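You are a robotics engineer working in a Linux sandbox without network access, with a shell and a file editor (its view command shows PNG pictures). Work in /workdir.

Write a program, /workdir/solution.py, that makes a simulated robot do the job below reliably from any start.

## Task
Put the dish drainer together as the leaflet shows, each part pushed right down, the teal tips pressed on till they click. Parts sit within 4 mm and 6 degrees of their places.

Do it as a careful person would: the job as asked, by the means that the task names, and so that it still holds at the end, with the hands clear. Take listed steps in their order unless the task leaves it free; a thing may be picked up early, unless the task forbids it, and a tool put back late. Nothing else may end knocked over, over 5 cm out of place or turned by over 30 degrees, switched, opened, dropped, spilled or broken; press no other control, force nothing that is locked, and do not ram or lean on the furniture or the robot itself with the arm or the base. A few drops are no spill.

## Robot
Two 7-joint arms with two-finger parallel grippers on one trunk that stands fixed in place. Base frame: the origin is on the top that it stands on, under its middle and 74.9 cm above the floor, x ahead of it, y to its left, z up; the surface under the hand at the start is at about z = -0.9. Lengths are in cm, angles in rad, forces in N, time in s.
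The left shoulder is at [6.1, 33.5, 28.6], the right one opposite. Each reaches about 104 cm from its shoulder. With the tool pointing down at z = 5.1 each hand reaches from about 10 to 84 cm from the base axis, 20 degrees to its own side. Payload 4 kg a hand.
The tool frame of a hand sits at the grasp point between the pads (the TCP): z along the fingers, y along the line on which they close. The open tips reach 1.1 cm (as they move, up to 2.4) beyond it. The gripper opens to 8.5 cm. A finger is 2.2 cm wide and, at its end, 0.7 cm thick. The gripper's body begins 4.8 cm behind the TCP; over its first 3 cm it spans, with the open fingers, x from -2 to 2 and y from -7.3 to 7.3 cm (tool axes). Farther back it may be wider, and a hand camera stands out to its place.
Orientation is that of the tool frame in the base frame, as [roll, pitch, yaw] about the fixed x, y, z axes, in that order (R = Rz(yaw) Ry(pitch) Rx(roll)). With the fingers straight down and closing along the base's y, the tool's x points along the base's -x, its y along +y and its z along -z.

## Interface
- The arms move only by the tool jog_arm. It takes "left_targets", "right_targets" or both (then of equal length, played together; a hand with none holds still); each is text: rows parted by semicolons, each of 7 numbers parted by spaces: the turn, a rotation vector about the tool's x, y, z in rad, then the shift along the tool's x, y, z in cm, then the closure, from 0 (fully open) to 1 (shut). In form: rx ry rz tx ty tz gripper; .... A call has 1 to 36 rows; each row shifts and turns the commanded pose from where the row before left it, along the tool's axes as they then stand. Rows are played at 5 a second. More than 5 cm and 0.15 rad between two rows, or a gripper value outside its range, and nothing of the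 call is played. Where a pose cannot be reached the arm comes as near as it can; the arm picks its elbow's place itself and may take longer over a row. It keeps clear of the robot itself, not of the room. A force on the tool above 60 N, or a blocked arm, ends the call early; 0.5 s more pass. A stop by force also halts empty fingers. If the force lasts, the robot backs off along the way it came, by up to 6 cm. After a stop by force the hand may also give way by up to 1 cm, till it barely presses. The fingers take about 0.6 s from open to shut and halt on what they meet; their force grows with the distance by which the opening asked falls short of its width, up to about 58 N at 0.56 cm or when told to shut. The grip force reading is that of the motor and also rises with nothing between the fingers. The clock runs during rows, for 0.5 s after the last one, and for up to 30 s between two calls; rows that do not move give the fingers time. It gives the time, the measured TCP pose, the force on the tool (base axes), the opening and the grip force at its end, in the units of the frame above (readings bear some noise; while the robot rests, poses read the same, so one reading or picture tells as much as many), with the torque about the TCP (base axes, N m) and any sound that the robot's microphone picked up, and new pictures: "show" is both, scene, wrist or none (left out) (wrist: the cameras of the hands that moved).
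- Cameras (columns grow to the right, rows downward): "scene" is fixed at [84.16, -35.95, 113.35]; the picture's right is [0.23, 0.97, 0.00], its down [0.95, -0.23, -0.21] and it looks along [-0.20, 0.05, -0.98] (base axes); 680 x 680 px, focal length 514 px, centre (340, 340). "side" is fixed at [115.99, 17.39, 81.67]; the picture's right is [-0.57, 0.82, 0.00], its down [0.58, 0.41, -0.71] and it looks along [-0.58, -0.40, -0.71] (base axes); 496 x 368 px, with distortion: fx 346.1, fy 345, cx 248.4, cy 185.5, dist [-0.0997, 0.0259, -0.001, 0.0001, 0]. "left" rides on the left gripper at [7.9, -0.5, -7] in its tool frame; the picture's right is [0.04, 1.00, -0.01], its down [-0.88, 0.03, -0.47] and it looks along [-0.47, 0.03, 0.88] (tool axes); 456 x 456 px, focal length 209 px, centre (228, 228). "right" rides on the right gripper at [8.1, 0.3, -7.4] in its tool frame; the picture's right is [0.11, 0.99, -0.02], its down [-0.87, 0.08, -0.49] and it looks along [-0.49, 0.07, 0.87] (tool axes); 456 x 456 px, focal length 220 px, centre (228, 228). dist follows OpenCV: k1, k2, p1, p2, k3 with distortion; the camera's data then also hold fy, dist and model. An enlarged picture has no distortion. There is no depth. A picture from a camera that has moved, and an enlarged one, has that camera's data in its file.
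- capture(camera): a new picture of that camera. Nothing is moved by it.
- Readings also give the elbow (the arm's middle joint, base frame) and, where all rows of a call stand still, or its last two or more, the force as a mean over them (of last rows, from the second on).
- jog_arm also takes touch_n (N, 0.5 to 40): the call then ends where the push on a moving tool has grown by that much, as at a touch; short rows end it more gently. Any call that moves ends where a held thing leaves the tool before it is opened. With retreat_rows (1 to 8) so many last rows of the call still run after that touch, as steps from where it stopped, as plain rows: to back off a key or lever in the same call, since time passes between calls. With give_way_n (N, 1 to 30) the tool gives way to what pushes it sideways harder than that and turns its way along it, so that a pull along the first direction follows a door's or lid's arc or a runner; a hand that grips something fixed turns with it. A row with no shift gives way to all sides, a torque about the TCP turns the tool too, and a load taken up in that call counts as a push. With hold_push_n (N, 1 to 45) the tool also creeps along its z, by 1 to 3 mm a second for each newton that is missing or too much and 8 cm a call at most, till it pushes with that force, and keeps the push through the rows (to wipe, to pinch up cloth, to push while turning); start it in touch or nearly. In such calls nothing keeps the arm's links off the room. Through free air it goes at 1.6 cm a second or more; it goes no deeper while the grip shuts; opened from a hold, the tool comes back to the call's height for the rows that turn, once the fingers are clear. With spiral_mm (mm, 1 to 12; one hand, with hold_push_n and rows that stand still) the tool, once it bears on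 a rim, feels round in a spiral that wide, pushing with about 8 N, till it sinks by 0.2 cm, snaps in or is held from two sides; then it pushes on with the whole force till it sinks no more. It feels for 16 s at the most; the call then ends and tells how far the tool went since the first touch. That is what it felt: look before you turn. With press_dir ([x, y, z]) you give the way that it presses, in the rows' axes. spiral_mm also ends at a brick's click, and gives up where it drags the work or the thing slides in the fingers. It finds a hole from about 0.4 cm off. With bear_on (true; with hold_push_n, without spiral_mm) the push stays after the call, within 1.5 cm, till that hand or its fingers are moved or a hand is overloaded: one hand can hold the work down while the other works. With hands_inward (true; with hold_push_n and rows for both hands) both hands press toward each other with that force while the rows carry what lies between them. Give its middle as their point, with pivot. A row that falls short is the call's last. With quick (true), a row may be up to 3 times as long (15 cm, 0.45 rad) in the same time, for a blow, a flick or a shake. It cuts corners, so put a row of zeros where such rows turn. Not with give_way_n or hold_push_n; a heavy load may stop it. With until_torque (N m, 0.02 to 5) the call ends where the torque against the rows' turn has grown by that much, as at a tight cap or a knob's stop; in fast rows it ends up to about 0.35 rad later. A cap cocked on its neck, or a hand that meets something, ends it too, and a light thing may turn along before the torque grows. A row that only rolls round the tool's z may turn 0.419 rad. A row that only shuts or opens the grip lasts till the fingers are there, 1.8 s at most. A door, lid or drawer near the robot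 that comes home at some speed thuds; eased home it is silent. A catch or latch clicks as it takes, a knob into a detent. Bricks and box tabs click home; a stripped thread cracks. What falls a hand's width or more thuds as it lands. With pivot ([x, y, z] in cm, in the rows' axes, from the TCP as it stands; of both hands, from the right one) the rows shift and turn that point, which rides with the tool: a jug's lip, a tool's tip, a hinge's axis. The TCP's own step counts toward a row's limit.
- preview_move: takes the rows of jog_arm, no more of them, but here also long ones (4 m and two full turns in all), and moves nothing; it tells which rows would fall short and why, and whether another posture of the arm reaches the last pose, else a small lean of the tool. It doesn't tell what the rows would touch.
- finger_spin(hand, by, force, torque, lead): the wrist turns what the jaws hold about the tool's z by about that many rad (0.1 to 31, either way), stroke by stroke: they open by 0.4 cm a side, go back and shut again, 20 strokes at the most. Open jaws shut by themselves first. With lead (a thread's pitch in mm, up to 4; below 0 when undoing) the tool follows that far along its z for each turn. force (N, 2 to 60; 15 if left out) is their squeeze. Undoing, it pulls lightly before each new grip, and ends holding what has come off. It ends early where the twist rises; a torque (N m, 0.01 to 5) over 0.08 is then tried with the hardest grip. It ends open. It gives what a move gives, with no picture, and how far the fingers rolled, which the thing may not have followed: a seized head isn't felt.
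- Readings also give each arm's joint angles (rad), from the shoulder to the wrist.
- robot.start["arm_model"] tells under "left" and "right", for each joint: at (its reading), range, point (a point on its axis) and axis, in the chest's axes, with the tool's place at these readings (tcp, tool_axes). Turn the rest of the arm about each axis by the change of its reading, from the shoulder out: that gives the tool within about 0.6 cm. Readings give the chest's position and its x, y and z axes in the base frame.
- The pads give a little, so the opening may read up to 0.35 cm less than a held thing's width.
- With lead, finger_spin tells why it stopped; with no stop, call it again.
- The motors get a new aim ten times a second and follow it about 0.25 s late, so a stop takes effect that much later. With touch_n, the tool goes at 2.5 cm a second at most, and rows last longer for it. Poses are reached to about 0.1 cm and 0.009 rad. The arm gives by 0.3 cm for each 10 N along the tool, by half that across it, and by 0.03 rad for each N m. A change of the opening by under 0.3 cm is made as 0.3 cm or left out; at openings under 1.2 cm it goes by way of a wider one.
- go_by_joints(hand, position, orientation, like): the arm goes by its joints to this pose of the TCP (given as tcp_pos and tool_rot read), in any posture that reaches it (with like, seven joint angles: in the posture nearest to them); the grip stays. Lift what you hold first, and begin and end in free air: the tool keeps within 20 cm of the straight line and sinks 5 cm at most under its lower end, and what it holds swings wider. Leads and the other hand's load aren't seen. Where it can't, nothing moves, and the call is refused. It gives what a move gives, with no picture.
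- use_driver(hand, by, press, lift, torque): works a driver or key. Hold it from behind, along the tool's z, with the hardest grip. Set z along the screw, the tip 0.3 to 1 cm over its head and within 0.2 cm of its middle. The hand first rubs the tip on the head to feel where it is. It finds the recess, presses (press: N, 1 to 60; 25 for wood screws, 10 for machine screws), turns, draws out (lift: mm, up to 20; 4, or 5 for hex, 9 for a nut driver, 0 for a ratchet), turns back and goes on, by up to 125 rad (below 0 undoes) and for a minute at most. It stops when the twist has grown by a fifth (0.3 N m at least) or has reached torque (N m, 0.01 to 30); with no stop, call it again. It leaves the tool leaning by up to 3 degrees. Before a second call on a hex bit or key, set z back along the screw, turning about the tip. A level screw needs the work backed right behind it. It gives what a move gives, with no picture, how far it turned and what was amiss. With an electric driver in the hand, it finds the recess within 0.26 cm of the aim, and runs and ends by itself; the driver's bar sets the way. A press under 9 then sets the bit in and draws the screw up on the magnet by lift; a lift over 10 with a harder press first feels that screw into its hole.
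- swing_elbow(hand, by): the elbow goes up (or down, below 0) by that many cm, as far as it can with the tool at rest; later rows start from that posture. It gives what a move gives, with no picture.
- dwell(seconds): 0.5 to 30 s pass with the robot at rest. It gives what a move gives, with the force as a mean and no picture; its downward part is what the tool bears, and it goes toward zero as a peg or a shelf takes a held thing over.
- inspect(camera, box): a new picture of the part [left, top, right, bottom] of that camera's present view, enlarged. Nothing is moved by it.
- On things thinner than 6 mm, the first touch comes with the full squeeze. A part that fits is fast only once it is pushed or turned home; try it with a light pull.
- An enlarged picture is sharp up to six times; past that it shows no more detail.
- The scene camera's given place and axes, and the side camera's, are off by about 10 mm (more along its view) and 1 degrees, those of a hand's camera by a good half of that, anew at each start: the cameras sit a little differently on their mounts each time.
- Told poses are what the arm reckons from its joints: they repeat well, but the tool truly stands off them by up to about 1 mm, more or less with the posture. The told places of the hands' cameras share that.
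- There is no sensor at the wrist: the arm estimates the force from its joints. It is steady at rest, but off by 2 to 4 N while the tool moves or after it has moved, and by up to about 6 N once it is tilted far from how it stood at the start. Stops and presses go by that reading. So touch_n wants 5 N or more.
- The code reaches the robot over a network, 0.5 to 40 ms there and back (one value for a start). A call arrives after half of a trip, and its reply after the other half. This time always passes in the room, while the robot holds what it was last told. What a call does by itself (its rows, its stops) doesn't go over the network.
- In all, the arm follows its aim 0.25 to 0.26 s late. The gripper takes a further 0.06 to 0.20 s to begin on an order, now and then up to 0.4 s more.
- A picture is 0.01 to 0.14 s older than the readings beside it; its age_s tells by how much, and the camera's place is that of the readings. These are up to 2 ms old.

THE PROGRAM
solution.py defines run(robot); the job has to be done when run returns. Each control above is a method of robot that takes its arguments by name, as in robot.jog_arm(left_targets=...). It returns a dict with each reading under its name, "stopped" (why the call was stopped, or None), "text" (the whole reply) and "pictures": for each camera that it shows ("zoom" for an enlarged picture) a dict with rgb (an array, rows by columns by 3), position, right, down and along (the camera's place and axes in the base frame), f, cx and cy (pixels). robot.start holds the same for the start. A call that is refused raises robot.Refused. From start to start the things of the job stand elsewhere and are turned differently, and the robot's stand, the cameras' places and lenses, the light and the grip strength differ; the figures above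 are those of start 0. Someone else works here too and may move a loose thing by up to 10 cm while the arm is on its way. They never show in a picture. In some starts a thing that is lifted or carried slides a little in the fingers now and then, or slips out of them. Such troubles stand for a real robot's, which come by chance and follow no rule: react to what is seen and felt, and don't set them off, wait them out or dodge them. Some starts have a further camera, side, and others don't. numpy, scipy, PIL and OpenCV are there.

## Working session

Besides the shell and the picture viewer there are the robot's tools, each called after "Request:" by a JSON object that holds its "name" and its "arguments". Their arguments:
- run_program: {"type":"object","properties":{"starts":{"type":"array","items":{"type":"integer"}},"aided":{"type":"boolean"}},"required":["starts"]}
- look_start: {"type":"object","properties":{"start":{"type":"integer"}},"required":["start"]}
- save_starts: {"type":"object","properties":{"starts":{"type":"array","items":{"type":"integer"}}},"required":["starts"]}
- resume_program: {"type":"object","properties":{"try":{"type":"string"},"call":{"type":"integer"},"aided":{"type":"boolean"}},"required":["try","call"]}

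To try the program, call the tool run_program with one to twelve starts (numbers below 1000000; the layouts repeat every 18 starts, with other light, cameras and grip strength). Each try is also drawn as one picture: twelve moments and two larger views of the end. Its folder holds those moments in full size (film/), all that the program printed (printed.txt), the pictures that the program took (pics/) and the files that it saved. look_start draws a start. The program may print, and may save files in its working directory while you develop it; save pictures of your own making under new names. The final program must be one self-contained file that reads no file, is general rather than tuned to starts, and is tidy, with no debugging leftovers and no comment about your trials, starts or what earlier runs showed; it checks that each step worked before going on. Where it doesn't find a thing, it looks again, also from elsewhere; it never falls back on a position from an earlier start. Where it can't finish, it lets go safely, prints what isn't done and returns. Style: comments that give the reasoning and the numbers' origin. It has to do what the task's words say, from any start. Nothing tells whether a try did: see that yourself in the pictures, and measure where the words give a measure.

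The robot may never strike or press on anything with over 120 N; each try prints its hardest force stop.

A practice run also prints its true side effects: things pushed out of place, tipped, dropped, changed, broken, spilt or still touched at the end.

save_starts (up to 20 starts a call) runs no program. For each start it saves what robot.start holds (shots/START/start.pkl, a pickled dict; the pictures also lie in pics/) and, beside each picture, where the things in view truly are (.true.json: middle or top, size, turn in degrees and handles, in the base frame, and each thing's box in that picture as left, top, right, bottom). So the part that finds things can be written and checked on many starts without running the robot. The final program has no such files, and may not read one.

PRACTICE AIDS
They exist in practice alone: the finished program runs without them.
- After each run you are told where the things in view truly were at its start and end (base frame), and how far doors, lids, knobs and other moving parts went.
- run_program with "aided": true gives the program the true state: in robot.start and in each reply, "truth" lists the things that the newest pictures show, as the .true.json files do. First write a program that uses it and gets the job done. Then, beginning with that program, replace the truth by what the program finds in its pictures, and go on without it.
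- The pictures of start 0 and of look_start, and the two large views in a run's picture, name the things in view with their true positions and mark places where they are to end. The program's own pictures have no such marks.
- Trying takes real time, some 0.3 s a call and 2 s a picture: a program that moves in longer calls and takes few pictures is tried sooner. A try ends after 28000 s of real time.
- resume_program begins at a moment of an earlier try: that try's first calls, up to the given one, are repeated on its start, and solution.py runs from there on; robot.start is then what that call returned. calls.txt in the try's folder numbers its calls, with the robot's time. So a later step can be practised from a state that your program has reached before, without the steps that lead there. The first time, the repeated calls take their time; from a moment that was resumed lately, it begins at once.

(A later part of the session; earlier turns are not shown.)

```bash
cd /workdir/dev; N=9 python3 sum.py '064*' | cut -c1-220 | head -70; grep -h "CHECK.*peg\|=== .* peg" ../runs/064_start108/dev.txt | cut -c1-110; grep -h "CHECK.*hoop\|=== .* hoop" ../runs/064_start106/dev.txt | cut -c1-100;  grep -h "CHECK.*tip\|=== .* tip" ../runs/064_start116/dev.txt | cut -c1-100; grep -c "snap\|click" ../runs/064_start*/dev.txt
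```

```text
064_start105 plans 22 pre (0.02, '2') sight (0.8, '6') F {'0': 21, '1': 21, '2': 44, '4': 26, '5': 21, '7': 21, '8': 31, '9': 31, '10': 44, '11': 44, '12': 22, '13': 22} check>=0.47 lat<=0.16 z -0.11..0.93 tilt<=0.051 | 
     194.2 #135 > jog_arm {} stopped in row 11 (right hand): the held thing left the tool; the commanded pose is now th {'he(0)
     194.2 #135 TROUBLE the right arm stopped in row 11 (right hand): the held thing left the tool; the commanded pose is no(0)
     195.2 #136 DROPPED at [42.91 -9.75 20.76] (0)
     215.3 #162 FOUND low hoop 0.96 772 [ 43.50 -13.01 6.74] up [ 0.11 -0.66 -0.73] (0)
     215.3 #162 RELAY 0 (0)
     422.0 #285 TROUBLE the low hoop is no longer where it was (2)
     447.0 #313 gone? low hoop 0.0 1079 [ 34.54 -51.25 0.25] (2)
     447.0 #313 FOUND low hoop 0.97 859 [ 36.56 -42.6 0.17] up [ 0. -1. -0.] (2)
     447.0 #313 RELAY 0 (2)
064_start106 plans 16 pre (0.76, '7') sight (0.84, '6') F {'0': 44, '1': 44, '2': 21, '4': 44, '5': 30, '6': 24, '7': 44, '8': 21, '9': 27, '10': 25, '11': 21, '12': 31, '13': 23, '14': 30, '15': 30} check>=0.69 lat<=0.2
     212.9 #159 === TAMP 0 low hoop left 0.0 (0)
     309.5 #225 === TAMP 1 low hoop left 0.0 (1)
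     484.1 #360 === TAMP 4 tall hoop left 0.0 (4)
     618.0 #449 SLID ((0.80), 307) 112.85 121.99 (6)
     655.7 #481 SLID ((0.90), 230) 107.5 125.50 (7)
     659.0 #484 SLID ((0.93), 255) 126.25 134.5 (7)
     680.0 #499 === TAMP 7 divider left 0.0 (7)
     920.7 #709 === TAMP 12 tip left 0.0 (12)
064_start107 plans 17 pre (0.77, '9') sight (0.88, '6') F {'0': 21, '1': 25, '2': 25, '3': 21, '4': 21, '5': 21, '6': 27, '7': 26, '8': 22, '9': 24, '10': 27, '11': 21} check>=0.71 lat<=0.14 z -0.12..0.09 tilt<=0.020 | 9
     224.2 #165 > jog_arm {} stopped in row 4 (right hand): the held thing left the tool; the commanded pose is now the {} (1)
     224.2 #165 TROUBLE the right arm stopped in row 4 (right hand): the held thing left the tool; the commanded pose is now(1)
     225.1 #166 DROPPED at [ 65.51 -29.16 10.06] (1)
     535.6 #421 SLID ((0.89), 224) 103.2 113.0 (7)
     825.0 #646 BASE refound 0.71 [ 0.23 -0.01 0.11 ] 4.05e-05 (13)
     869.5 #682 BASE refound 0.70 [0.03 0.05 0.03] -0.00 (14)
064_start108 plans 16 pre (0.65, '10') sight (0.83, '6') F {'1': 21, '2': 21, '3': 27, '4': 21, '5': 21, '6': 25, '7': 44, '8': 21, '10': 21, '11': 21, '12': 25, '13': 25, '14': 28, '15': 25} check>=0.75 lat<=0.12 z -0.1
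     560.2 #409 === TAMP 7 divider right 0.0 (7)
     638.0 #466 BASE refound 0.70 [ 0.03 -0.02 0.12] -0.00 (8)
     683.8 #501 BASE refound 0.70 [-0.09 -0.01 0.08] -0.00 (9)
     709.0 #522 SLID ((0.88), 115) 53.25 55.49 (10)
     852.2 #629 BASE refound 0.71 [-0.02 0.07 0.00] 0.00 (13)
     883.0 #654 BASE refound 0.69 [0.00 0.07 0.00] 0.00 (13)
064_start109 plans 16 pre (0.68, '7') sight (0.86, '6') F {'0': 21, '1': 21, '3': 23, '4': 21, '5': 25, '6': 27, '7': 44, '8': 21, '9': 21, '10': 21, '11': 21, '12': 26, '13': 31, '14': 28, '15': 35} check>=0.47 lat<=0.2
     450.8 #354 SLID ((0.70), 281) 73.55 94.00 (6)
     548.1 #429 SLID ((0.92), 122) 61.1 61.99 (8)
     921.7 #728 === TAMP 15 tip right 0.0 (15)
064_start110 plans 16 pre (0.9, '7') sight (0.85, '6') F {'0': 21, '1': 25, '3': 21, '4': 27, '5': 21, '6': 26, '7': 44, '8': 21, '9': 21, '10': 21, '11': 21, '14': 22} check>=0.81 lat<=0.12 z -0.11..0.04 tilt<=0.030 | 9
     463.3 #352 SLID ((0.84), 274) 111.69 121.99 (6)
     605.9 #468 SLID ((0.90), 104) 50.2 50.5 (9)
064_start111 plans 16 pre (0.76, '9') sight (0.86, '6') F {'1': 21, '2': 27, '3': 21, '4': 21, '5': 25, '6': 27, '7': 28, '8': 44, '9': 21, '10': 26, '12': 28, '15': 25} check>=0.73 lat<=0.31 z -0.14..0.85 tilt<=0.029 | 
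     449.6 #353 SLID ((0.85), 325) 135.75 158.5 (6)
     540.8 #425 SLID ((0.85), 104) 45.19 45.49 (8)
     557.5 #439 === TAMP 8 peg right 0.0 (8)
     772.3 #613 === TAMP 12 tip right 0.0 (12)
     879.9 #688 === TAMP 13 tip right 0.0 (13)
     982.2 #759 === TAMP 14 tip left 0.0 (14)
    1050.6 #822 === TAMP 15 tip left 0.0 (15)
064_start112 plans 16 pre (0.72, '7') sight (0.85, '6') F {'0': 21, '1': 21, '2': 21, '3': 21, '4': 27, '5': 21, '6': 21, '7': 44, '8': 21, '9': 31, '10': 21, '11': 22, '13': 22, '14': 22, '15': 22} check>=0.60 lat<=0.23
     506.1 #381 SLID ((0.97), 194) 105.69 117.0 (7)
064_start113 plans 16 pre (0.81, '7') sight (0.79, '6') F {'0': 21, '1': 24, '2': 22, '3': 21, '4': 21, '5': 21, '6': 21, '7': 21, '8': 44, '9': 44, '10': 31, '11': 31, '12': 22, '13': 23, '15': 21} check>=0.65 lat<=0.14
     516.9 #391 SLID ((0.91), 211) 102.04 102.5 (7)
     582.7 #443 === TAMP 8 peg right 0.0 (8)
     681.2 #513 === TAMP 9 peg right 0.0 (9)
064_start114 plans 16 pre (0.66, '7') sight (0.73, '6') F {'0': 21, '1': 21, '2': 21, '3': 25, '4': 25, '5': 21, '6': 21, '7': 44, '8': 22, '9': 23, '10': 23, '11': 26, '12': 23, '13': 26, '14': 31, '15': 25} check>=0.60
     523.8 #386 SLID ((0.86), 223) 94.65 101.00 (7)
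     550.0 #407 === TAMP 7 divider right 0.0 (7)
     782.6 #598 SLID ((0.95), 20) 13.0 13.5 (12)
     911.2 #707 === TAMP 14 tip right 0.0 (14)
064_start116 plans 17 pre (0.65, '7') sight (0.89, '6') F {'0': 21, '1': 21, '2': 27, '4': 21, '5': 25, '7': 25, '8': 31, '9': 23, '10': 24, '11': 23, '12': 25, '13': 30, '14': 24, '15': 25} check>=0.62 lat<=0.16 z -0.10
     451.9 #350 SLID ((0.87), 362) 155.10 167.0 (6)
     816.7 #637 === TAMP 13 tip right 0.0 (13)
     904.6 #706 === TAMP 14 tip right 0.0 (14)
     955.1 #739 RELAY 0 (14)
     964.6 #742 RELAY 1 (14)
    1087.2 #830 === TAMP 15 tip right 0.0 (15)
 591.1 #433 === PLAN 8 peg right cost 0.0 at [54.706 -4.6   -0.347] lean 0.01 0.00 open 2.8 [0.   0.   1.15]
 638.0 #468   CHECK 0.99 0 [-0.015  0.066 -0.015] tilt 0.014 peg base [ 53.012 -26.515  -0.823]
 638.0 #468 === PLAN 9 peg right cost 0.1 at [62.621 -1.837 -0.308] lean 0.00 0.00 open 2.8 [0.   0.   1.15]
 683.8 #503   CHECK 0.98 0 [-0.028 -0.038 -0.008] tilt 0.019 peg base [ 53.062 -26.544  -0.722]
 683.8 #503 === PLAN 10 peg right cost 0.4 at [67.545 -2.033 -0.309] lean 0.16 0.16 open 2.8 [0.   0.   1.15]
 727.0 #537   CHECK 0.97 0 [ 0.049 -0.058 -0.02 ] tilt 0.003 peg base [ 53.006 -26.491  -0.781]
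 727.0 #537 === PLAN 11 peg right cost 0.7 at [72.181 -4.587 -0.309] lean 0.16 0.16 open 2.8 [0.   0.   1.15]
 766.3 #571   CHECK 0.99 0 [-0.003  0.003  0.007] tilt 0.015 peg base [ 52.942 -26.518  -0.833]
 159.7 #122 === PLAN 0 low hoop right cost 0.0 at [ 55.958 -11.657   0.052] lean 0.00 0.00 open 2.4 
 212.9 #159   CHECK 0.97 0 [-0.083 -0.019  0.139] tilt 0.036 low hoop base [44.98  13.666 -0.391]
 212.9 #159 === TAMP 0 low hoop left 0.0
 228.8 #167   CHECK 0.98 0 [-0.1   -0.021  0.149] tilt 0.036 low hoop base [44.89  13.511 -0.351]
 254.5 #186   CHECK 0.97 0 [-0.097 -0.039  0.148] tilt 0.037 low hoop base [44.889 13.506 -0.345]
 254.5 #186 === PLAN 1 low hoop right cost 1.7 at [68.814 -8.488  0.054] lean 0.00 0.00 open 2.4 [0.
 309.5 #225   CHECK 0.98 0 [-0.062  0.01   0.108] tilt 0.032 low hoop base [44.966 13.616 -0.39 ]
 309.5 #225 === TAMP 1 low hoop left 0.0
 328.3 #234   CHECK 0.95 0 [-0.088  0.009  0.145] tilt 0.034 low hoop base [44.864 13.493 -0.355]
 353.9 #253   CHECK 0.95 0 [-0.088 -0.086  0.131] tilt 0.034 low hoop base [44.857 13.482 -0.379]
 353.9 #253 === PLAN 2 low hoop right cost 2.6 at [ 59.903 -15.742   0.053] lean 0.15 0.15 open 2.4 
 406.3 #290   CHECK 0.96 0 [-0.009  0.005 -0.04 ] tilt 0.003 low hoop base [44.922 13.606 -0.419]
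 406.3 #290 === PLAN 3 tall hoop right cost 0.1 at [64.557 -5.112  0.051] lean 0.00 0.00 open 2.4 [0
 444.9 #325   CHECK 0.96 0 [-0.014 -0.096 -0.022] tilt 0.010 tall hoop base [44.913 13.602 -0.433]
 444.9 #325 === PLAN 4 tall hoop right cost 0.2 at [ 62.726 -19.455   0.057] lean 0.00 0.00 open 2.4
 484.1 #360   CHECK 0.98 0 [-0.094 -0.052  0.197] tilt 0.011 tall hoop base [44.879 13.58  -0.444]
 484.1 #360 === TAMP 4 tall hoop left 0.0
 502.0 #369   CHECK 0.95 0 [-0.056 -0.038  0.278] tilt 0.016 tall hoop base [44.875 13.498 -0.412]
 525.2 #388   CHECK 0.97 0 [-0.174 -0.096  0.154] tilt 0.030 tall hoop base [44.848 13.505 -0.407]
 525.2 #388 === PLAN 5 tall hoop right cost 0.9 at [ 72.136 -13.578   0.055] lean 0.16 0.16 open 2.4
 577.9 #426   CHECK 0.97 0 [ 0.001 -0.064  0.055] tilt 0.019 tall hoop base [44.911 13.569 -0.427]
1123.4 #892   CHECK 0.95 0 [ 0.126 -0.031  0.103] tilt 0.018 tall hoop base [44.734 13.465 -0.413]
1123.4 #892   CHECK 0.95 0 [-0.162 -0.046  0.145] tilt 0.029 tall hoop base [44.733 13.465 -0.413]
1123.4 #892   CHECK 0.95 0 [ 0.034 -0.03   0.03 ] tilt 0.008 tall hoop base [44.734 13.464 -0.413]
1123.4 #892   CHECK 0.96 0 [-0.009  0.    -0.007] tilt 0.005 low hoop base [44.732 13.466 -0.412]
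1123.4 #892   CHECK 0.94 0 [-0.059 -0.011  0.105] tilt 0.016 low hoop base [44.734 13.466 -0.414]
1123.4 #892   CHECK 0.96 0 [-0.085  0.006  0.128] tilt 0.024 low hoop base [44.735 13.465 -0.416]
 708.2 #555 === PLAN 12 tip right cost 2.2 at [65.309 13.589  0.427] lean 0.31 0.31 open 3.2 [0.    
 770.8 #599   CHECK 0.91 0 [-0.141 -0.068 -0.028] tilt 0.035 tip base [ 54.801 -15.562  -0.086]
 770.8 #599 === PLAN 13 tip right cost 2.5 at [68.674 14.599  0.427] lean 0.31 0.31 open 3.2 [0.    
 816.7 #637   CHECK 0.90 0 [-0.069  0.004  0.471] tilt 0.030 tip base [ 54.789 -15.545  -0.049]
 816.7 #637 === TAMP 13 tip right 0.0
 819.5 #642   CHECK 0.99 0 [0.008 0.034 0.458] tilt 0.034 tip base [ 54.773 -15.573  -0.075]
 848.7 #666   CHECK 1.00 0 [ 0.048  0.022 -0.101] tilt 0.019 tip base [ 54.743 -15.563  -0.115]
 848.7 #666 === PLAN 14 tip left cost 2.8 at [57.607 14.125  0.432] lean 0.31 0.31 open 3.2 [0.    0
 904.6 #706   CHECK 0.98 0 [ 0.054 -0.007  0.582] tilt 0.010 tip base [ 54.719 -15.45    0.048]
 904.6 #706 === TAMP 14 tip right 0.0
 927.1 #716   CHECK 0.99 0 [-0.064 -0.08   0.473] tilt 0.005 tip base [ 54.747 -15.538  -0.009]
 955.1 #739   CHECK 0.99 0 [-0.078 -0.039 -0.067] tilt 0.016 tip base [ 54.753 -15.535  -0.079]
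 980.5 #746 === PLAN 15 tip left cost 4.8 at [74.321 10.356  0.429] lean 0.30 0.30 open 3.5 [-0.84  
1037.1 #791 === PLAN 15 tip right cost 0.7 at [40.735 22.52   0.162] lean 0.00 0.00 open 3.2 [0.    
1087.2 #830   CHECK 1.00 0 [-0.002  0.035  0.428] tilt 0.009 tip base [ 54.707 -15.48   -0.123]
1087.2 #830 === TAMP 15 tip right 0.0
1089.6 #835   CHECK 0.98 0 [-0.001  0.037  0.475] tilt 0.008 tip base [ 54.726 -15.472  -0.094]
1117.2 #858   CHECK 0.99 0 [ 0.055 -0.025 -0.011] tilt 0.063 tip base [ 54.705 -15.462  -0.158]
1138.7 #884   CHECK 1.00 0 [0.105 0.033 0.156] tilt 0.071 tip base [ 54.788 -15.535  -0.068]
1138.7 #884   CHECK 0.99 0 [-0.035  0.022 -0.002] tilt 0.016 tip base [ 54.785 -15.534  -0.072]
1138.7 #884   CHECK 1.00 0 [-0.006 -0.044 -0.019] tilt 0.001 tip base [ 54.786 -15.534  -0.074]
1138.7 #884   CHECK 1.00 0 [-0.062 -0.056  0.039] tilt 0.019 tip base [ 54.786 -15.536  -0.075]
../runs/064_start105/dev.txt:4
../runs/064_start106/dev.txt:4
../runs/064_start107/dev.txt:4
../runs/064_start108/dev.txt:4
../runs/064_start109/dev.txt:4
../runs/064_start110/dev.txt:4
../runs/064_start111/dev.txt:4
../runs/064_start112/dev.txt:4
../runs/064_start113/dev.txt:4
../runs/064_start114/dev.txt:4
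../runs/064_start116/dev.txt:4
```

```bash
cd /workdir; ls; ls src; wc -l src/*.py; python3 dev/lint.py | head; cat dev/build.sh; ls runs | tail -5
```

```text
dev
pics
runs
shots
solution.py
src
src_v12
start0
0_about.py
a_geometry.py
b_models.py
c_views.py
d_scene.py
e_search.py
f_robot.py
g_survey.py
h_plan.py
i_job.py
    16 src/0_about.py
   209 src/a_geometry.py
   180 src/b_models.py
   151 src/c_views.py
   223 src/d_scene.py
   189 src/e_search.py
   385 src/f_robot.py
   367 src/g_survey.py
   276 src/h_plan.py
   542 src/i_job.py
  2538 total
nodoc fill 5
#!/bin/bash
# build.sh [extra main]  -> solution.py with dev hooks ; build.sh final -> clean
cd /workdir
if [ "$1" = final ]; then cat src/[0a-z]_*.py | grep -v '^\s*D(' > solution.py
else cat src/[0a-z]_*.py $1 dev/hooks.py > solution.py; fi
python3 -c "import ast;ast.parse(open('solution.py').read())"
064_start111
064_start112
064_start113
064_start114
064_start116
```

```bash
cd /workdir; cat src/i_job.py
```

```text
# --------------------------------------------------------------------------
# The job.
# --------------------------------------------------------------------------

# Push fits take up to 36 N, but the pads slip from 18 to 30 N on, so the hardest pushes go onto a part's top.
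LIGHT_PUSH, FIRM = 12, 20   # N; enough to start a tip on its peg, and the least that other parts get
GRIPPED, TAMPED = 31, 44    # N; the most through the pads, and the most from above
CLICKED = 0.15              # a tip has clicked by the time it is this near home, unless the pads have slipped
HOVER = 0.7                 # the gap at which a held part is lined up with its place
ATTEMPTS = 12               # for each place; a fallen part may take three


class Job:
    """The assembly, from the first look to the last."""

    def __init__(self, robot):
        self.scene = Scene()
        self.rig = Rig(robot, self.scene)
        self.survey, self.planner = Survey(self.rig), Planner(self.rig)
        self.places = self.scene.places
        self.worker = None      # the arm that is at work while the other watches
        self.held = None        # the plan by which a part is being held
        self.doubt = None       # a spot where things are not as they were believed to be
        self.hold = GRIPPED     # the push that the pads are trusted with

    # ---- The course of the job

    def assemble(self):
        """Fill the places in their order, until a last look finds every part at home."""
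        self.survey.begin()
        self.steady_divider()
        for _ in range(3):
            for place in self.places:
                self.fill(place)
            self.look_over()
            if all(place.part for place in self.places):
                return

    def steady_divider(self):
        """Put the divider into its stand if it leans on the outside of it, where a jolt of the tray would topple it."""
        for part, tray in zip(self.scene.loose("divider"), self.scene.all("peg tray")):
            if tilt_of(part.frame) > 0.07 and not has_fallen(part.frame):      # the slot allows 0.06 rad
                stand = Place("divider", (*STAND, TRAY_FLOOR), 0, 1.85, tray=tray)
                with contextlib.suppress(Trouble):
                    self.fill(stand, attempts=3)
                    stand.part.place = None

    def fill(self, place, attempts=ATTEMPTS):
        """Keep at a place, through mishaps, until its part is at home."""
        for _ in range(attempts):
            if place.part:
                return
            try:
                self.attempt(place.on if place.on and not place.on.part else place)
            except Trouble as trouble:
                print(f"Trying anew, as {trouble}.")
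                D("TROUBLE", trouble)
                if isinstance(trouble, OutOfReach):
                    self.worker = None      # so that both arms set out from their home postures
        if not place.part:
            raise Trouble(f"a {place.kind} could not be fitted")

    def attempt(self, place):
        """Do the next thing that brings a part nearer to its place."""
        scene, retry = self.scene, self.held
        self.recover()
        loose = scene.loose(place.kind)
        started = [part for part in loose if place.holds(scene, part.frame, askew=0.7)]
        if started and not self.held and self.wants_tamping(started[0], place):
            place.tamped = True
            # A tip that has not clicked stands 2.5 to 4 mm high.
            return self.check(started[0], place, 0.35 if self.tamp(started[0], place) else 0.17)
        if not self.held:
            # What has fallen onto the base goes first, before the others fence it in.
            strays = [part for part in loose if scene.floor(scene.centre(part)[None])[0] > scene.table + 1]
            self.take(self.choose(place, started or strays or loose), place)
        if self.held.detour or self.held.part.kind != place.kind:
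            return self.put_aside() if self.held is retry else self.set_down(self.held.goal @ self.held.put)
        part, place.tried, place.tamped = self.held.part, True, False
        try:
            home = self.insert(place)
        except Trouble:
            if self.held is retry and self.holding():   # it failed twice in this grasp
                self.planner.shunned.append(retry.goal @ retry.put)
                self.put_aside()
                if place.on:    # the fault may lie with the part that it goes onto
                    place.on.reopen()
            raise
        self.let_go()
        # Parts that are right down measure within 1 mm of it, and the small tips within 2; others get tamped.
        return self.check(part, place, -1 if not home else 0.2 if part.kind == "tip" else 0.11)

    def wants_tamping(self, part, place):
        """Whether a part that stands high in its place is to be pressed down, rather than taken off again.

        A fit grips from its very mouth, and pulling at the part would lift what it stands in.
        Only the holder is broad enough to be resting loosely on a rim instead.
        """
        on_rim = part.kind == "holder" and place.height(self.scene, part.frame) > place.depth * self.scene.scale - 0.2
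        return place.holds(self.scene, part.frame) and not (on_rim and place.tamped)

    def holding(self):
        """Whether the fingers still have something between them; the thinnest wall is 0.28 cm."""
        return self.held is not None and self.held.arm.opening > 0.15

    def recover(self):
        """Lift the hands clear after a mishap, and find out anew where things are."""
        if self.held:
            self.held.arm.grip(0)   # a stop halts the fingers, even if nothing is left between them
        if self.held and not self.holding():
            D("  DROPPED at", self.held.arm.tool[:3, 3])
            self.doubt = (self.rig.frame_of(self.held.part) @ self.scene.middle(self.held.part.kind))[:3, 3]
            self.scene.things.remove(self.held.part)
            self.held = None
        for arm in self.rig.arms.values():
            try:
                self.lift(arm)
            except OutOfReach:
                self.survey.park(arm)
        if self.doubt is not None:
            spot, self.doubt, self.worker = self.doubt, None, None
            self.survey.recount(spot)
            D("  missing", {kind: self.survey.missing(kind) for kind in KIT if self.survey.missing(kind)})

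    def look_over(self):
        """Look at the whole drainer from several sides, and reopen any place whose part is not at home."""
        scene, self.worker = self.scene, None
        arm = self.rig.nearest(scene.base.frame[:3, 3])[0]
        points = self.points(scene.base, *(place.part for place in self.places))
        views = self.survey.views_from(arm, SEARCH_STATIONS, points, 0.06)
        self.survey.follow_base(views)
        for place in self.places[::-1]:
            part = place.part
            # A tip hides its peg's top, and so tells for both.
            covered = part.kind == "peg" and any(other.on is place and other.part for other in self.places)
            if not covered and self.seating(part, place, views) > 0.35:
                print(f"A {part.kind} is not at home.")
                D("  FINAL", part.kind)
                place.reopen()
                self.doubt = part.frame[:3, 3]

    def finish(self):
        """Put down what is held, take the hands away, and tell what is left to do."""
        steps = [self.put_aside] * self.holding()
        for arm in self.rig.arms.values():
            steps += [functools.partial(self.lift, arm)] * bool(self.scene.things)
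            steps += [functools.partial(self.survey.park, arm)]
        for step in steps:
            try:
                step()
            except Trouble as trouble:
                print(f"While clearing up, {trouble}.")
        left = collections.Counter(place.kind for place in self.places if not place.part)
        print("Not fitted: " + ", ".join(f"{count} x {kind}" for kind, count in left.items()) if left
              else "The dish drainer is put together.")

    # ---- Getting about

    def points(self, *things):
        return np.concatenate([self.scene.shape(thing, self.rig.frame_of(thing)).corners() for thing in things])

    def load(self, arm):
        return self.held.part if self.held and self.held.arm is arm else None

    def lift(self, arm):
        """Go straight up till hand and load are clear, slowly at first to leave a socket."""
        rise = (self.planner.lifted(arm.aim, self.load(arm)) - arm.aim)[2, 3]
        if rise > 0.5:
            arm.move(raised(arm.aim, min(rise, 2.5)), pace=0.8)
        if rise > 2.5:
            arm.move(arm.within_reach(raised(arm.aim, rise - 2.5)), pace=2.5)

    def carry(self, arm, tool):
        """Take the load, just clear of everything, to above a tool pose."""
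        self.lift(arm)
        height = arm.aim[2, 3]      # it turns with the hand upright, which keeps the joints off their ends
        path = arm.path([upright(arm.aim, height), upright(tool, height), raised(tool, height - tool[2, 3])], pace=3)
        arm.move(*(arm.within_reach(self.planner.lifted(step, self.load(arm))) for step in path), pace=3.5, rest=1)

    def engage(self, plan, place):
        """Make a plan's arm the worker, and send the other to where it is out of the way and can watch."""
        watcher = self.rig.other(plan.arm)
        if plan.arm is not self.worker:
            self.survey.park(watcher)
            self.survey.park(plan.arm)
            self.worker = plan.arm
        if plan.detour:
            self.survey.park(watcher)
        else:
            self.post_watcher(plan, place, self.planner.lifted(self.rig.frame_of(plan.part) @ plan.pick))

    def post_watcher(self, plan, place, *by_way_of):
        """Have the other arm look at a place, clear of the worker's way there."""
        watcher = self.rig.other(plan.arm)
        home, up = place.frame(self.scene), pose((place.depth * self.scene.scale + HOVER) * UP)
        tool = self.home_tool(place) if self.held else home @ plan.put
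        lookout = self.planner.lookout(watcher, plan.part, up @ home, [*by_way_of, up @ tool])
        if length((lookout - watcher.aim)[:3, 3]) > 1:
            D("  lookout", len(by_way_of), lookout[:3, 3])
            watcher.travel(lookout, OVER_LEAFLET, opening=WIDE)

    def reach_for(self, arm, tool):
        """Bring the wide open hand to above a pose; from afar, over the leaflet."""
        arm.asked_opening = WIDE
        if arm.aim[2, 3] > OVER_LEAFLET - 3:
            arm.travel(arm.within_reach(self.planner.lifted(tool)), OVER_LEAFLET)
        else:
            self.carry(arm, tool)

    # ---- Taking a part

    def plans(self, goal, parts):
        """Ways to get on with one of the parts, ever less welcome; None for each that is not possible."""
        scene, direct = self.scene, self.planner.plan(parts, goal)
        if direct and direct.cost < AWKWARD:
            yield direct
        self.worker, spot = None, functools.cache(self.survey.free_spot)
        for rank, part in itertools.product((0, 1), parts):
            D("  RELAY", rank)
            relay = self.planner.relay(part, goal, spot(self.rig.nearest(scene.centre(part))[rank]))
            if relay:   # it is of no use if taking the part is the awkward bit
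                yield direct if direct and direct.cost < relay.cost + 3 else relay
        yield direct
        in_the_way = [other for part in parts for other in scene.loose() if other not in parts
                      and scene.shape(part).distance(scene.balls([other], 1)[:, :3]).min() < 2.5]
        for part in parts + in_the_way:
            D("  REMOVAL", part.kind)
            for remove in [self.planner.removal] + [self.planner.rough_removal] * (part.kind == "tip"):
                yield remove(part, spot(self.rig.nearest(scene.centre(part))[0]))

    def choose(self, place, parts):
        """Plan to take one of the parts to its place or, failing that, something to a free spot first."""
        for part in parts:      # one that was measured a millimetre too low would leave the fingers no room
            part.frame = raised(part.frame, np.clip(-self.scene.above_floor(part), 0, 0.3 * has_fallen(part.frame)))
        plan = next(filter(None, self.plans(place.frame(self.scene), parts)), None)
        if not plan:
            self.doubt = (parts[0] if parts else self.scene.base).frame[:3, 3]
            raise Trouble(f"no {place.kind} was found that can be taken")
        D("=== PLAN", (self.places + [place]).index(place), plan.part.kind, plan.arm.side, "cost %.1f" % plan.cost, "at", plan.part.frame[:3, 3], "lean %.2f %.2f" % tuple(np.arccos(np.clip([-(plan.part.frame @ plan.pick)[2, 2], -(plan.goal @ plan.put)[2, 2]], -1, 1))), "open %.1f" % plan.opening, plan.grasp.contact)
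        return plan._replace(detour=not place.holds(self.scene, plan.goal))

    def take(self, plan, place):
        """Look at a part from above and again from close by, since it may be moved meanwhile, and grip it."""
        scene, arm, part = self.scene, plan.arm, plan.part
        self.engage(plan, place)
        self.doubt = scene.centre(part)
        self.planner.shunned.append(part.frame @ plan.pick)     # until it has worked
        self.reach_for(arm, before(part.frame @ plan.pick))
        views = self.rig.look(arm.side, self.points(part), 2)
        self.verify(part, views, views)
        if not self.survey.fresh:
            self.verify_neighbours(part, arm)
        near = before(part.frame @ plan.pick)
        arm.move(arm.within_reach(self.planner.lifted(near)), opening=plan.opening, rest=2)
        if arm.lower(near) < 0.4:
            latest = self.rig.look(arm.side, self.points(part), 2)
            self.verify(part, latest + views, latest)
        tool, self.survey.fresh = part.frame @ plan.pick, False
        if (length((arm.tool - near)[:3, 3]) > 0.5 or arm.lower(before(tool, 0)) > 0.4
                or arm.lower(tool, -tool[:3, 2]) > 0.3):
            raise Trouble(f"the hand met something on its way down to the {part.kind}")
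        if has_fallen(part.frame):      # every tenth of a millimetre counts here, so feel for the floor
            arm.lower(raised(tool, -0.35), pace=0.15)
        else:
            arm.settle(tool)
        arm.grip(0)
        D("gripped", arm.opening, "of %.2f" % plan.grasp.width, arm.reading("force"), (inverse(tool) @ arm.tool)[:3, 3])
        if abs(arm.opening - plan.grasp.width) > plan.grasp.slack:
            arm.grip(plan.opening)
            arm.move(before(tool, 0), pace=1)
            raise Trouble(f"the fingers missed the {part.kind}")
        # The fingers draw the part onto their middle; along the pads it stays where it was.
        part.frame = pose((inverse(arm.tool) @ tool)[:3, 3] * [1, 0, 1]) @ inverse(plan.pick)
        part.hand, self.held, self.doubt = arm.side, plan, None
        self.planner.shunned.pop()

    def verify(self, part, views, latest):
< truncated lines 280-283 >
        D("pre-grasp", round(share, 2), count, (part.frame - last)[:3, 3], turn_of(part.frame @ inverse(last)))
        # A glint can take half of the edges from one view, so it only overrules a search if it shows next to none.
        gone = count >= 15 and share < (0.3 if self.survey.fresh else FOUND)
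        if gone and self.survey.fresh:
            self.scene.things.remove(part)
        if gone or length(((part.frame - last) @ self.scene.middle(part.kind))[:3, 3]) > 0.7:
            raise Trouble(f"the {part.kind} is no longer where it was")

    def verify_neighbours(self, part, arm):
        """See that the parts among which the hand is to go down still stand where the plan took them to be."""
        scene = self.scene
        around = [other for other in scene.loose()
                  if other is not part and length((other.frame - part.frame)[:2, 3]) < 14]
        views = self.rig.look(arm.side, self.points(*around), 2) if around else []
        for other in around:
            last = other.frame
            share, count = scene.fit({other: settling(other, 0.03)}, views, [0.4] + FROM_NEAR[:2])[other]
            other.frame = last
            if count >= 40 and share < 0.4:
                raise Trouble(f"a {other.kind} near the {part.kind} has been moved")

    # ---- Fitting a held part

    def insert(self, place):
        """Put the held part into its place and push. Returns whether that seemed to take it home."""
        scene, plan = self.scene, self.held
        arm, height, is_tip = plan.arm, place.depth * scene.scale + HOVER, place.kind == "tip"
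        if arm is not self.worker:
            self.engage(plan, place)
        for _ in range(3):      # the base may be moved while the arm is on its way
            home = place.frame(scene)
            self.carry(arm, home @ plan.put)
            self.post_watcher(plan, place)
            self.watch_base()
            if length((place.frame(scene) - home)[:3, 3]) < 1:
                break
        self.sight(place)
        for aside in [(0, 0), (0, 0), (0.15, 0), (-0.15, 0), (0, 0.12), (0, -0.12)]:
            for _ in range(3):
                arm.move(raised(self.home_tool(place), height), pace=1.5, rest=1)
                self.sight(place)
                if length((self.home_tool(place) - arm.tool)[:2, 3]) < 0.25:
                    break
            home = pose((*aside, 0)) @ self.home_tool(place)
            arm.move(raised(home, height))
            clicks = self.rig.clicks
            short = self.press(arm, home, place, gripped=True)
            fast = not is_tip or self.rig.clicks > clicks
            # A tip that has slipped in the pads and sprung back up is off its peg's middle, and would topple.
            sprung = not fast and short < min(CLICKED, (arm.tool - home)[2, 3] - 0.3)
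            # A tip rests on its peg until it clicks; the other parts have to be well past their mouths.
            if short < height - HOVER + (0.2 if is_tip else -0.5) and not sprung:
                return fast
            D("  RETRY")
            arm.move(raised(home, height), pace=0.5)
        raise Trouble(f"the {place.kind} does not go in")

    def both_views(self, points, finest=None):
        """Pictures from both hands. The worker's comes first, so that fits go by its reckoning."""
        return [view for arm in (self.worker, self.rig.other(self.worker))
                for view in self.rig.look(arm.side, points, 3, finest)]

    def watch_base(self):
        """Follow the base with both cameras; if it is not at its place, over their whole fields."""
        if not (self.survey.follow_base(self.both_views(self.points(self.scene.base)))
                or self.survey.follow_base(self.both_views(None, finest=0.13))):
            self.doubt = self.scene.base.frame[:3, 3]
            raise Trouble("the base is no longer where it was")

    def home_tool(self, place):
        """The tool pose that has the held part at home."""
        part = self.held.part
        return place.frame(self.scene, self.rig.frame_of(part)) @ inverse(part.frame)

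    def sight(self, place):
        """Measure the part in the hand and its place in the same two pictures, so that most errors cancel."""
        scene, part, host = self.scene, self.held.part, place.host(self.scene)
        points = np.r_[self.points(part), [raised(place.frame(scene), place.depth - 2)[:3, 3]]]
        views = self.both_views(points)
        contact, believed = pose(self.held.grasp.contact), part.frame

        def play(slide, swivel):    # between flat pads a part can only slide and swivel
            return np.array([slide, 0.03, slide, 0.02, swivel, 0.01]), inverse(part.frame) @ contact

        def fit_all(reaches, hunt=()):
            free = {host: leeway(0.2, 0.05, 0.02, 0.02), scene.base: leeway(0.3, 0.05, 1e-4, 0.01),
                    part: play(0.2, 0.06)}
            return scene.fit(free, views, reaches, sway=0.1, hunt=hunt)

        result = fit_all([0.4] + FROM_NEAR, [part])
        # It may have slid by more than a fit can follow. So it is tried all over the pads, and
        # another pose wins if it shows clearly more edges.
        fits = [(evidence(*result[part]) + 3 + 0.05 * result[part][1], part.frame)]
        for x, z, swivel in itertools.product((-1, 0, 1), (-1.6, -0.8, 0, 0.8), (-0.17, 0.17)):
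            part.frame = about(contact, pose((x, 0, z), (0, swivel, 0))) @ believed
            fits.append((evidence(*scene.fit({part: play(0.35, 0.12)}, views, [0.2], hunt=[part])[part]), part.frame))
        part.frame = max(fits, key=lambda fit: fit[0])[1]
        if part.frame is not fits[0][1]:
            D("  SLID", result[part], fits[0][0], max(fit[0] for fit in fits))
            result = fit_all(FROM_NEAR)
        D("  sight", len(views), self.worker.opening, *["%s %.2f/%d" % (t.kind, *result[t]) for t in result], (inverse(contact) @ part.frame @ inverse(believed) @ contact)[:3, 3].round(2), turn_of(part.frame @ inverse(believed)))
        if result[host][0] < FOUND * showing(host):
            self.doubt = host.frame[:3, 3]
            raise Trouble(f"the {host.kind} is not seen where it was")
        if result[part][0] < FOUND:
            part.frame = believed
            raise Trouble(f"the {part.kind} is not seen in the hand")

    def press(self, arm, home, place, gripped):
        """Come down onto the work and push ever harder, till it is home or the pads slip.

        Returns how far the tool stays above the home pose.
        """
        clicks, is_tip, has_divider = self.rig.clicks, place.kind == "tip", gripped and place.kind == "divider"
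        # The divider needs its whole push before it is in far enough to be let go; its flat faces hold well.
        most = self.hold if gripped and not has_divider else TAMPED
        # A tip is so short that it cocks easily. It is spared the jolt of a stop by touch, and gets finer steps.
        start, step = (min((arm.aim - home)[2, 3], place.depth), 2.5) if is_tip else (-1.5, 7)
        short = arm.lower(raised(home, start), pace=0.3) + start
        slipped = CLICKED if is_tip and gripped else min(short, 0) - 0.5
        D("  touch %.2f" % short, (arm.tool - home)[:3, 3], arm.reading("force"))
        for _ in range(40):
            # While the work yields, the force asked must not run ahead of the one that is felt.
            arm.bear(min(np.clip(arm.reading("force")[2] + 1, 0, arm.push) + step, most))
            last, short = short, (arm.tool - home)[2, 3]
            D("  push %.0f" % arm.push, (arm.tool - home)[:3, 3], arm.reading("force"), arm.opening, turn_of(arm.tool @ inverse(home)))
            if is_tip:
                over = self.rig.clicks > clicks or arm.push > LIGHT_PUSH and short > place.depth + 0.2
                if gripped and short < slipped and not over:
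                    self.hold = max(min(arm.reading("force")[2], arm.push) - 5, LIGHT_PUSH)
            else:
                over = gripped and arm.push > FIRM and short < 0.12
            stalled = arm.push == most and short > last - 0.1
            if stalled and has_divider and short > 0.5:
                stalled = not arm.sway(place.frame(self.scene)[:3, 1])
            if over or stalled or not arm.push or short < slipped:
                break
        arm.ease(0 if is_tip else 5)    # with less, the force reading's error could draw a light fit up again
        D("  ease %.1f" % arm.push, (arm.tool - home)[:3, 3], arm.reading("force"))
        if self.held and not self.holding():
            raise Trouble(f"the {place.kind} has left the fingers")
        return short

    def let_go(self):
        """Open the fingers a little and draw them back along themselves."""
        arm, part = self.held.arm, self.held.part
        part.frame, part.hand = self.rig.frame_of(part), None
        arm.grip(max(self.held.grasp.width, arm.opening) + LET_GO)
        self.held, self.doubt = None, part.frame[:3, 3]     # until it has been seen there
        arm.move(before(arm.aim, 0), before(arm.aim, 1.3), pace=1.1)
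        arm.move(arm.within_reach(raised(self.planner.lifted(arm.aim), 2.5)), pace=3)
        arm.grip(WIDE)

    def tamp(self, part, place):
        """Press a part that is not fully home on its top with the finger tips. Returns as insert does."""
        scene = self.scene
        opening = 4.6 * scene.scale if part.kind == "holder" else 0     # one finger on each long wall
        ways = []
        for lean in np.arange(-6, 7) * 0.05:    # a leaning hand reaches farther, but bears on the top's edge
            top = pointing_down((0, 0, HEIGHT[part.kind] * scene.scale + 0.3 + 0.5 * abs(lean)), np.pi / 2, lean)
            ways.append(Grasp(30 * abs(lean), top @ pose((0, 0, -finger_reach(opening))), UP, opening))
        plan = self.planner.plan([part], place.frame(scene), ways=ways)
        D("=== TAMP", (self.places + [place]).index(place), part.kind, plan and plan.arm.side, plan and plan.grasp.cost)
        if not plan:
            raise Trouble(f"the top of the {part.kind} cannot be reached")
        self.engage(plan, place)
        self.reach_for(plan.arm, plan.goal @ plan.put)
        self.post_watcher(plan, place)
        self.check(part, place, -1)
        arm, clicks, home = plan.arm, self.rig.clicks, raised(place.frame(scene) @ plan.put, -0.3)
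        if part.kind in ("divider", *ROUND_KINDS) and tilt_of(part.frame) * HEIGHT[part.kind] > 0.2:
            self.straighten(arm, part, place)
        if self.rig.clicks == clicks:
            self.poise(arm, home, opening)
            self.press(arm, home, place, gripped=False)
        arm.move(raised(self.planner.lifted(arm.aim), 2.5), pace=2)
        arm.grip(WIDE)
        return place.kind != "tip" or self.rig.clicks > clicks

    def poise(self, arm, tool, opening):
        """Bring the empty hand to above a pose. Closing fingers reach farther down, so they get room for that."""
        arm.move(raised(self.planner.lifted(arm.aim), 2), raised(self.planner.lifted(tool), 2))
        arm.move(opening=opening, rest=3)
        arm.move(self.planner.lifted(tool), pace=1, rest=1)

    def straighten(self, arm, part, place):
        """Pinch a part that stands askew from the side toward which it leans, and push it down so held."""
        scene, goal = self.scene, place.frame(self.scene)
        (*_, level), _, width, _ = pinches(part.kind)[0][0]
        leaning = part.frame[:2, 2] if part.kind in ROUND_KINDS else goal[:2, 1]
        outward = arm.bearing(goal[:3, 3])
        home = pointing_down(goal[:3, 3] + (level * scene.scale + finger_reach(width) - DEPTHS[part.kind][0]) * UP,
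                             outward + wrap(2 * (np.arctan2(*leaning[::-1]) - outward) + np.pi) / 2)
        if not arm.reaches(home):
            return
        D("=== STRAIGHTEN", tilt_of(part.frame))
        self.poise(arm, home, 4)
        if arm.lower(raised(home, place.height(scene, part.frame))) < 0.3:
            arm.grip(0)
            self.press(arm, home, place, gripped=True)
            arm.grip(4)
        arm.move(self.planner.lifted(home), pace=1.1)

    def seating(self, part, place, views):
        """How high a part stands in its place, 1 cm off its axis; infinitely, if it is not seen there."""
        scene = self.scene
        share = self.survey.fit_seated(part, place, views)[0]
        D("  CHECK %.2f" % share, 0, (inverse(place.frame(scene, part.frame)) @ part.frame @ scene.middle(part.kind) - scene.middle(part.kind))[:3, 3], "tilt %.3f" % tilt_of(part.frame), part.kind, "base", scene.base.frame[:3, 3])
        # Half of the divider's edges are lost against the holder's dark inside.
        seen = share > FOUND * (0.5 if part.kind == "divider" else 1) and place.holds(scene, part.frame)
        return place.height(scene, part.frame) + tilt_of(part.frame) if seen else np.inf

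    def check(self, part, place, allowed):
        """See that a part stands in its place, and count it as fitted if it is no higher than allowed."""
        scene = self.scene
        high = np.clip(place.height(scene, part.frame), 0, place.depth)
        self.watch_base()
        part.frame = raised(place.frame(scene, part.frame), high)
        high = self.seating(part, place, self.both_views(self.points(part)))
        if high == np.inf:
            self.doubt, host = part.frame[:3, 3], place.host(scene)
            if host.kind == "holder" and self.seating(host, place.on, self.both_views(self.points(host))) > 0.35:
                place.on.reopen()   # its own fit is light, and gives way first
            raise Trouble(f"the {part.kind} does not stand in its place")
        self.doubt = None
        if high < allowed:
            part.frame, part.place, place.part = place.frame(scene, part.frame), place, part

    # ---- Putting a part down

    def set_down(self, tool):
        """Lower the held part onto the table, where the tool has about this pose, and let go."""
        arm = self.held.arm
        self.carry(arm, tool)
        short = arm.lower(raised(tool, 1))
        if short < 0.3:
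            short = arm.lower(raised(tool, -1.5), pace=0.15) - 1.5
        D("  set down", short)
        arm.move(raised(arm.aim, 0.2), pace=0.2)    # takes the touch's push off
        self.let_go()

    def put_aside(self):
        """Put the held part on a free spot just as it is held, to take it afresh or to give up."""
        plan, self.worker = self.held, None
        self.lift(plan.arm)
        spot = self.survey.free_spot(plan.arm)
        turn = pointing_down(spot, plan.arm.bearing(spot)) @ plan.part.frame
        self.set_down(plan.arm.within_reach(self.planner.resting(plan.part, spot, turn) @ inverse(plan.part.frame)))


def run(robot):
    """Do the job; however it ends, leave the hands empty and clear, and tell what is not done."""
    job = Job(robot)
    try:
        job.assemble()
    except Trouble as trouble:
        print(f"Giving up, as {trouble}.")
    finally:
        job.finish()
```

```bash
cd /workdir/dev; ls ../runs | grep 064; grep -n "TAMP\|CHECK" ../runs/064_start106/dev.txt | cut -c1-170 | head -50
```

```text
064_start105
064_start106
064_start107
064_start108
064_start109
064_start110
064_start111
064_start112
064_start113
064_start114
064_start116
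69: 212.9 #159   CHECK 0.97 0 [-0.083 -0.019  0.139] tilt 0.036 low hoop base [44.98  13.666 -0.391]
70: 212.9 #159 === TAMP 0 low hoop left 0.0
72: 228.8 #167   CHECK 0.98 0 [-0.1   -0.021  0.149] tilt 0.036 low hoop base [44.89  13.511 -0.351]
84: 254.5 #186   CHECK 0.97 0 [-0.097 -0.039  0.148] tilt 0.037 low hoop base [44.889 13.506 -0.345]
101: 309.5 #225   CHECK 0.98 0 [-0.062  0.01   0.108] tilt 0.032 low hoop base [44.966 13.616 -0.39 ]
102: 309.5 #225 === TAMP 1 low hoop left 0.0
104: 328.3 #234   CHECK 0.95 0 [-0.088  0.009  0.145] tilt 0.034 low hoop base [44.864 13.493 -0.355]
116: 353.9 #253   CHECK 0.95 0 [-0.088 -0.086  0.131] tilt 0.034 low hoop base [44.857 13.482 -0.379]
131: 406.3 #290   CHECK 0.96 0 [-0.009  0.005 -0.04 ] tilt 0.003 low hoop base [44.922 13.606 -0.419]
146: 444.9 #325   CHECK 0.96 0 [-0.014 -0.096 -0.022] tilt 0.010 tall hoop base [44.913 13.602 -0.433]
161: 484.1 #360   CHECK 0.98 0 [-0.094 -0.052  0.197] tilt 0.011 tall hoop base [44.879 13.58  -0.444]
162: 484.1 #360 === TAMP 4 tall hoop left 0.0
164: 502.0 #369   CHECK 0.95 0 [-0.056 -0.038  0.278] tilt 0.016 tall hoop base [44.875 13.498 -0.412]
176: 525.2 #388   CHECK 0.97 0 [-0.174 -0.096  0.154] tilt 0.030 tall hoop base [44.848 13.505 -0.407]
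193: 577.9 #426   CHECK 0.97 0 [ 0.001 -0.064  0.055] tilt 0.019 tall hoop base [44.911 13.569 -0.427]
210: 638.5 #465   CHECK 0.95 0 [ 0.047  0.056 -0.1  ] tilt 0.006 holder base [44.826 13.533 -0.288]
226: 680.0 #499   CHECK 0.74 0 [ 0.009 -0.052  0.138] tilt 0.012 divider base [44.796 13.418 -0.358]
227: 680.0 #499 === TAMP 7 divider left 0.0
228: 685.5 #504   CHECK 0.73 0 [0.011 0.026 0.036] tilt 0.013 divider base [44.86  13.532 -0.31 ]
240: 708.6 #523   CHECK 0.73 0 [0.011 0.038 0.046] tilt 0.006 divider base [44.878 13.513 -0.28 ]
255: 753.1 #558   CHECK 0.98 0 [ 0.008 -0.028 -0.008] tilt 0.006 peg base [44.796 13.605 -0.553]
271: 793.8 #594   CHECK 0.98 0 [-0.005  0.032 -0.042] tilt 0.004 peg base [44.811 13.552 -0.442]
287: 833.1 #630   CHECK 0.97 0 [-0.034  0.013 -0.061] tilt 0.007 peg base [44.822 13.547 -0.453]
301: 868.4 #664   CHECK 0.97 0 [-0.006  0.002 -0.081] tilt 0.004 peg base [44.789 13.525 -0.372]
324: 920.7 #709   CHECK 0.96 0 [ 0.068 -0.005  0.302] tilt 0.011 tip base [44.802 13.614 -0.426]
325: 920.7 #709 === TAMP 12 tip left 0.0
326: 923.0 #714   CHECK 0.96 0 [ 0.047 -0.005  0.346] tilt 0.011 tip base [44.809 13.633 -0.404]
343: 953.2 #739   CHECK 0.96 0 [ 0.11   0.024 -0.074] tilt 0.047 tip base [44.79  13.61  -0.473]
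363:1002.1 #780   CHECK 0.96 0 [-0.012 -0.005 -0.098] tilt 0.022 tip base [44.808 13.599 -0.437]
385:1052.3 #823   CHECK 0.95 0 [-0.008  0.002 -0.125] tilt 0.003 tip base [44.752 13.599 -0.472]
408:1105.7 #866   CHECK 0.97 0 [ 0.019 -0.014 -0.084] tilt 0.006 tip base [44.751 13.615 -0.383]
409:1123.4 #892   CHECK 0.97 0 [-0.014 -0.013 -0.033] tilt 0.007 tip base [44.734 13.465 -0.418]
410:1123.4 #892   CHECK 0.95 0 [-0.008  0.028 -0.031] tilt 0.004 tip base [44.734 13.463 -0.416]
411:1123.4 #892   CHECK 0.97 0 [-0.02  -0.027 -0.034] tilt 0.021 tip base [44.734 13.464 -0.414]
412:1123.4 #892   CHECK 0.94 0 [-0.046  0.089 -0.009] tilt 0.022 tip base [44.734 13.465 -0.414]
413:1123.4 #892   CHECK 0.69 0 [-0.001  0.024  0.053] tilt 0.005 divider base [44.731 13.467 -0.408]
414:1123.4 #892   CHECK 0.93 0 [ 0.111  0.041 -0.043] tilt 0.003 holder base [44.732 13.466 -0.411]
415:1123.4 #892   CHECK 0.95 0 [ 0.126 -0.031  0.103] tilt 0.018 tall hoop base [44.734 13.465 -0.413]
416:1123.4 #892   CHECK 0.95 0 [-0.162 -0.046  0.145] tilt 0.029 tall hoop base [44.733 13.465 -0.413]
417:1123.4 #892   CHECK 0.95 0 [ 0.034 -0.03   0.03 ] tilt 0.008 tall hoop base [44.734 13.464 -0.413]
418:1123.4 #892   CHECK 0.96 0 [-0.009  0.    -0.007] tilt 0.005 low hoop base [44.732 13.466 -0.412]
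419:1123.4 #892   CHECK 0.94 0 [-0.059 -0.011  0.105] tilt 0.016 low hoop base [44.734 13.466 -0.414]
420:1123.4 #892   CHECK 0.96 0 [-0.085  0.006  0.128] tilt 0.024 low hoop base [44.735 13.465 -0.416]
```

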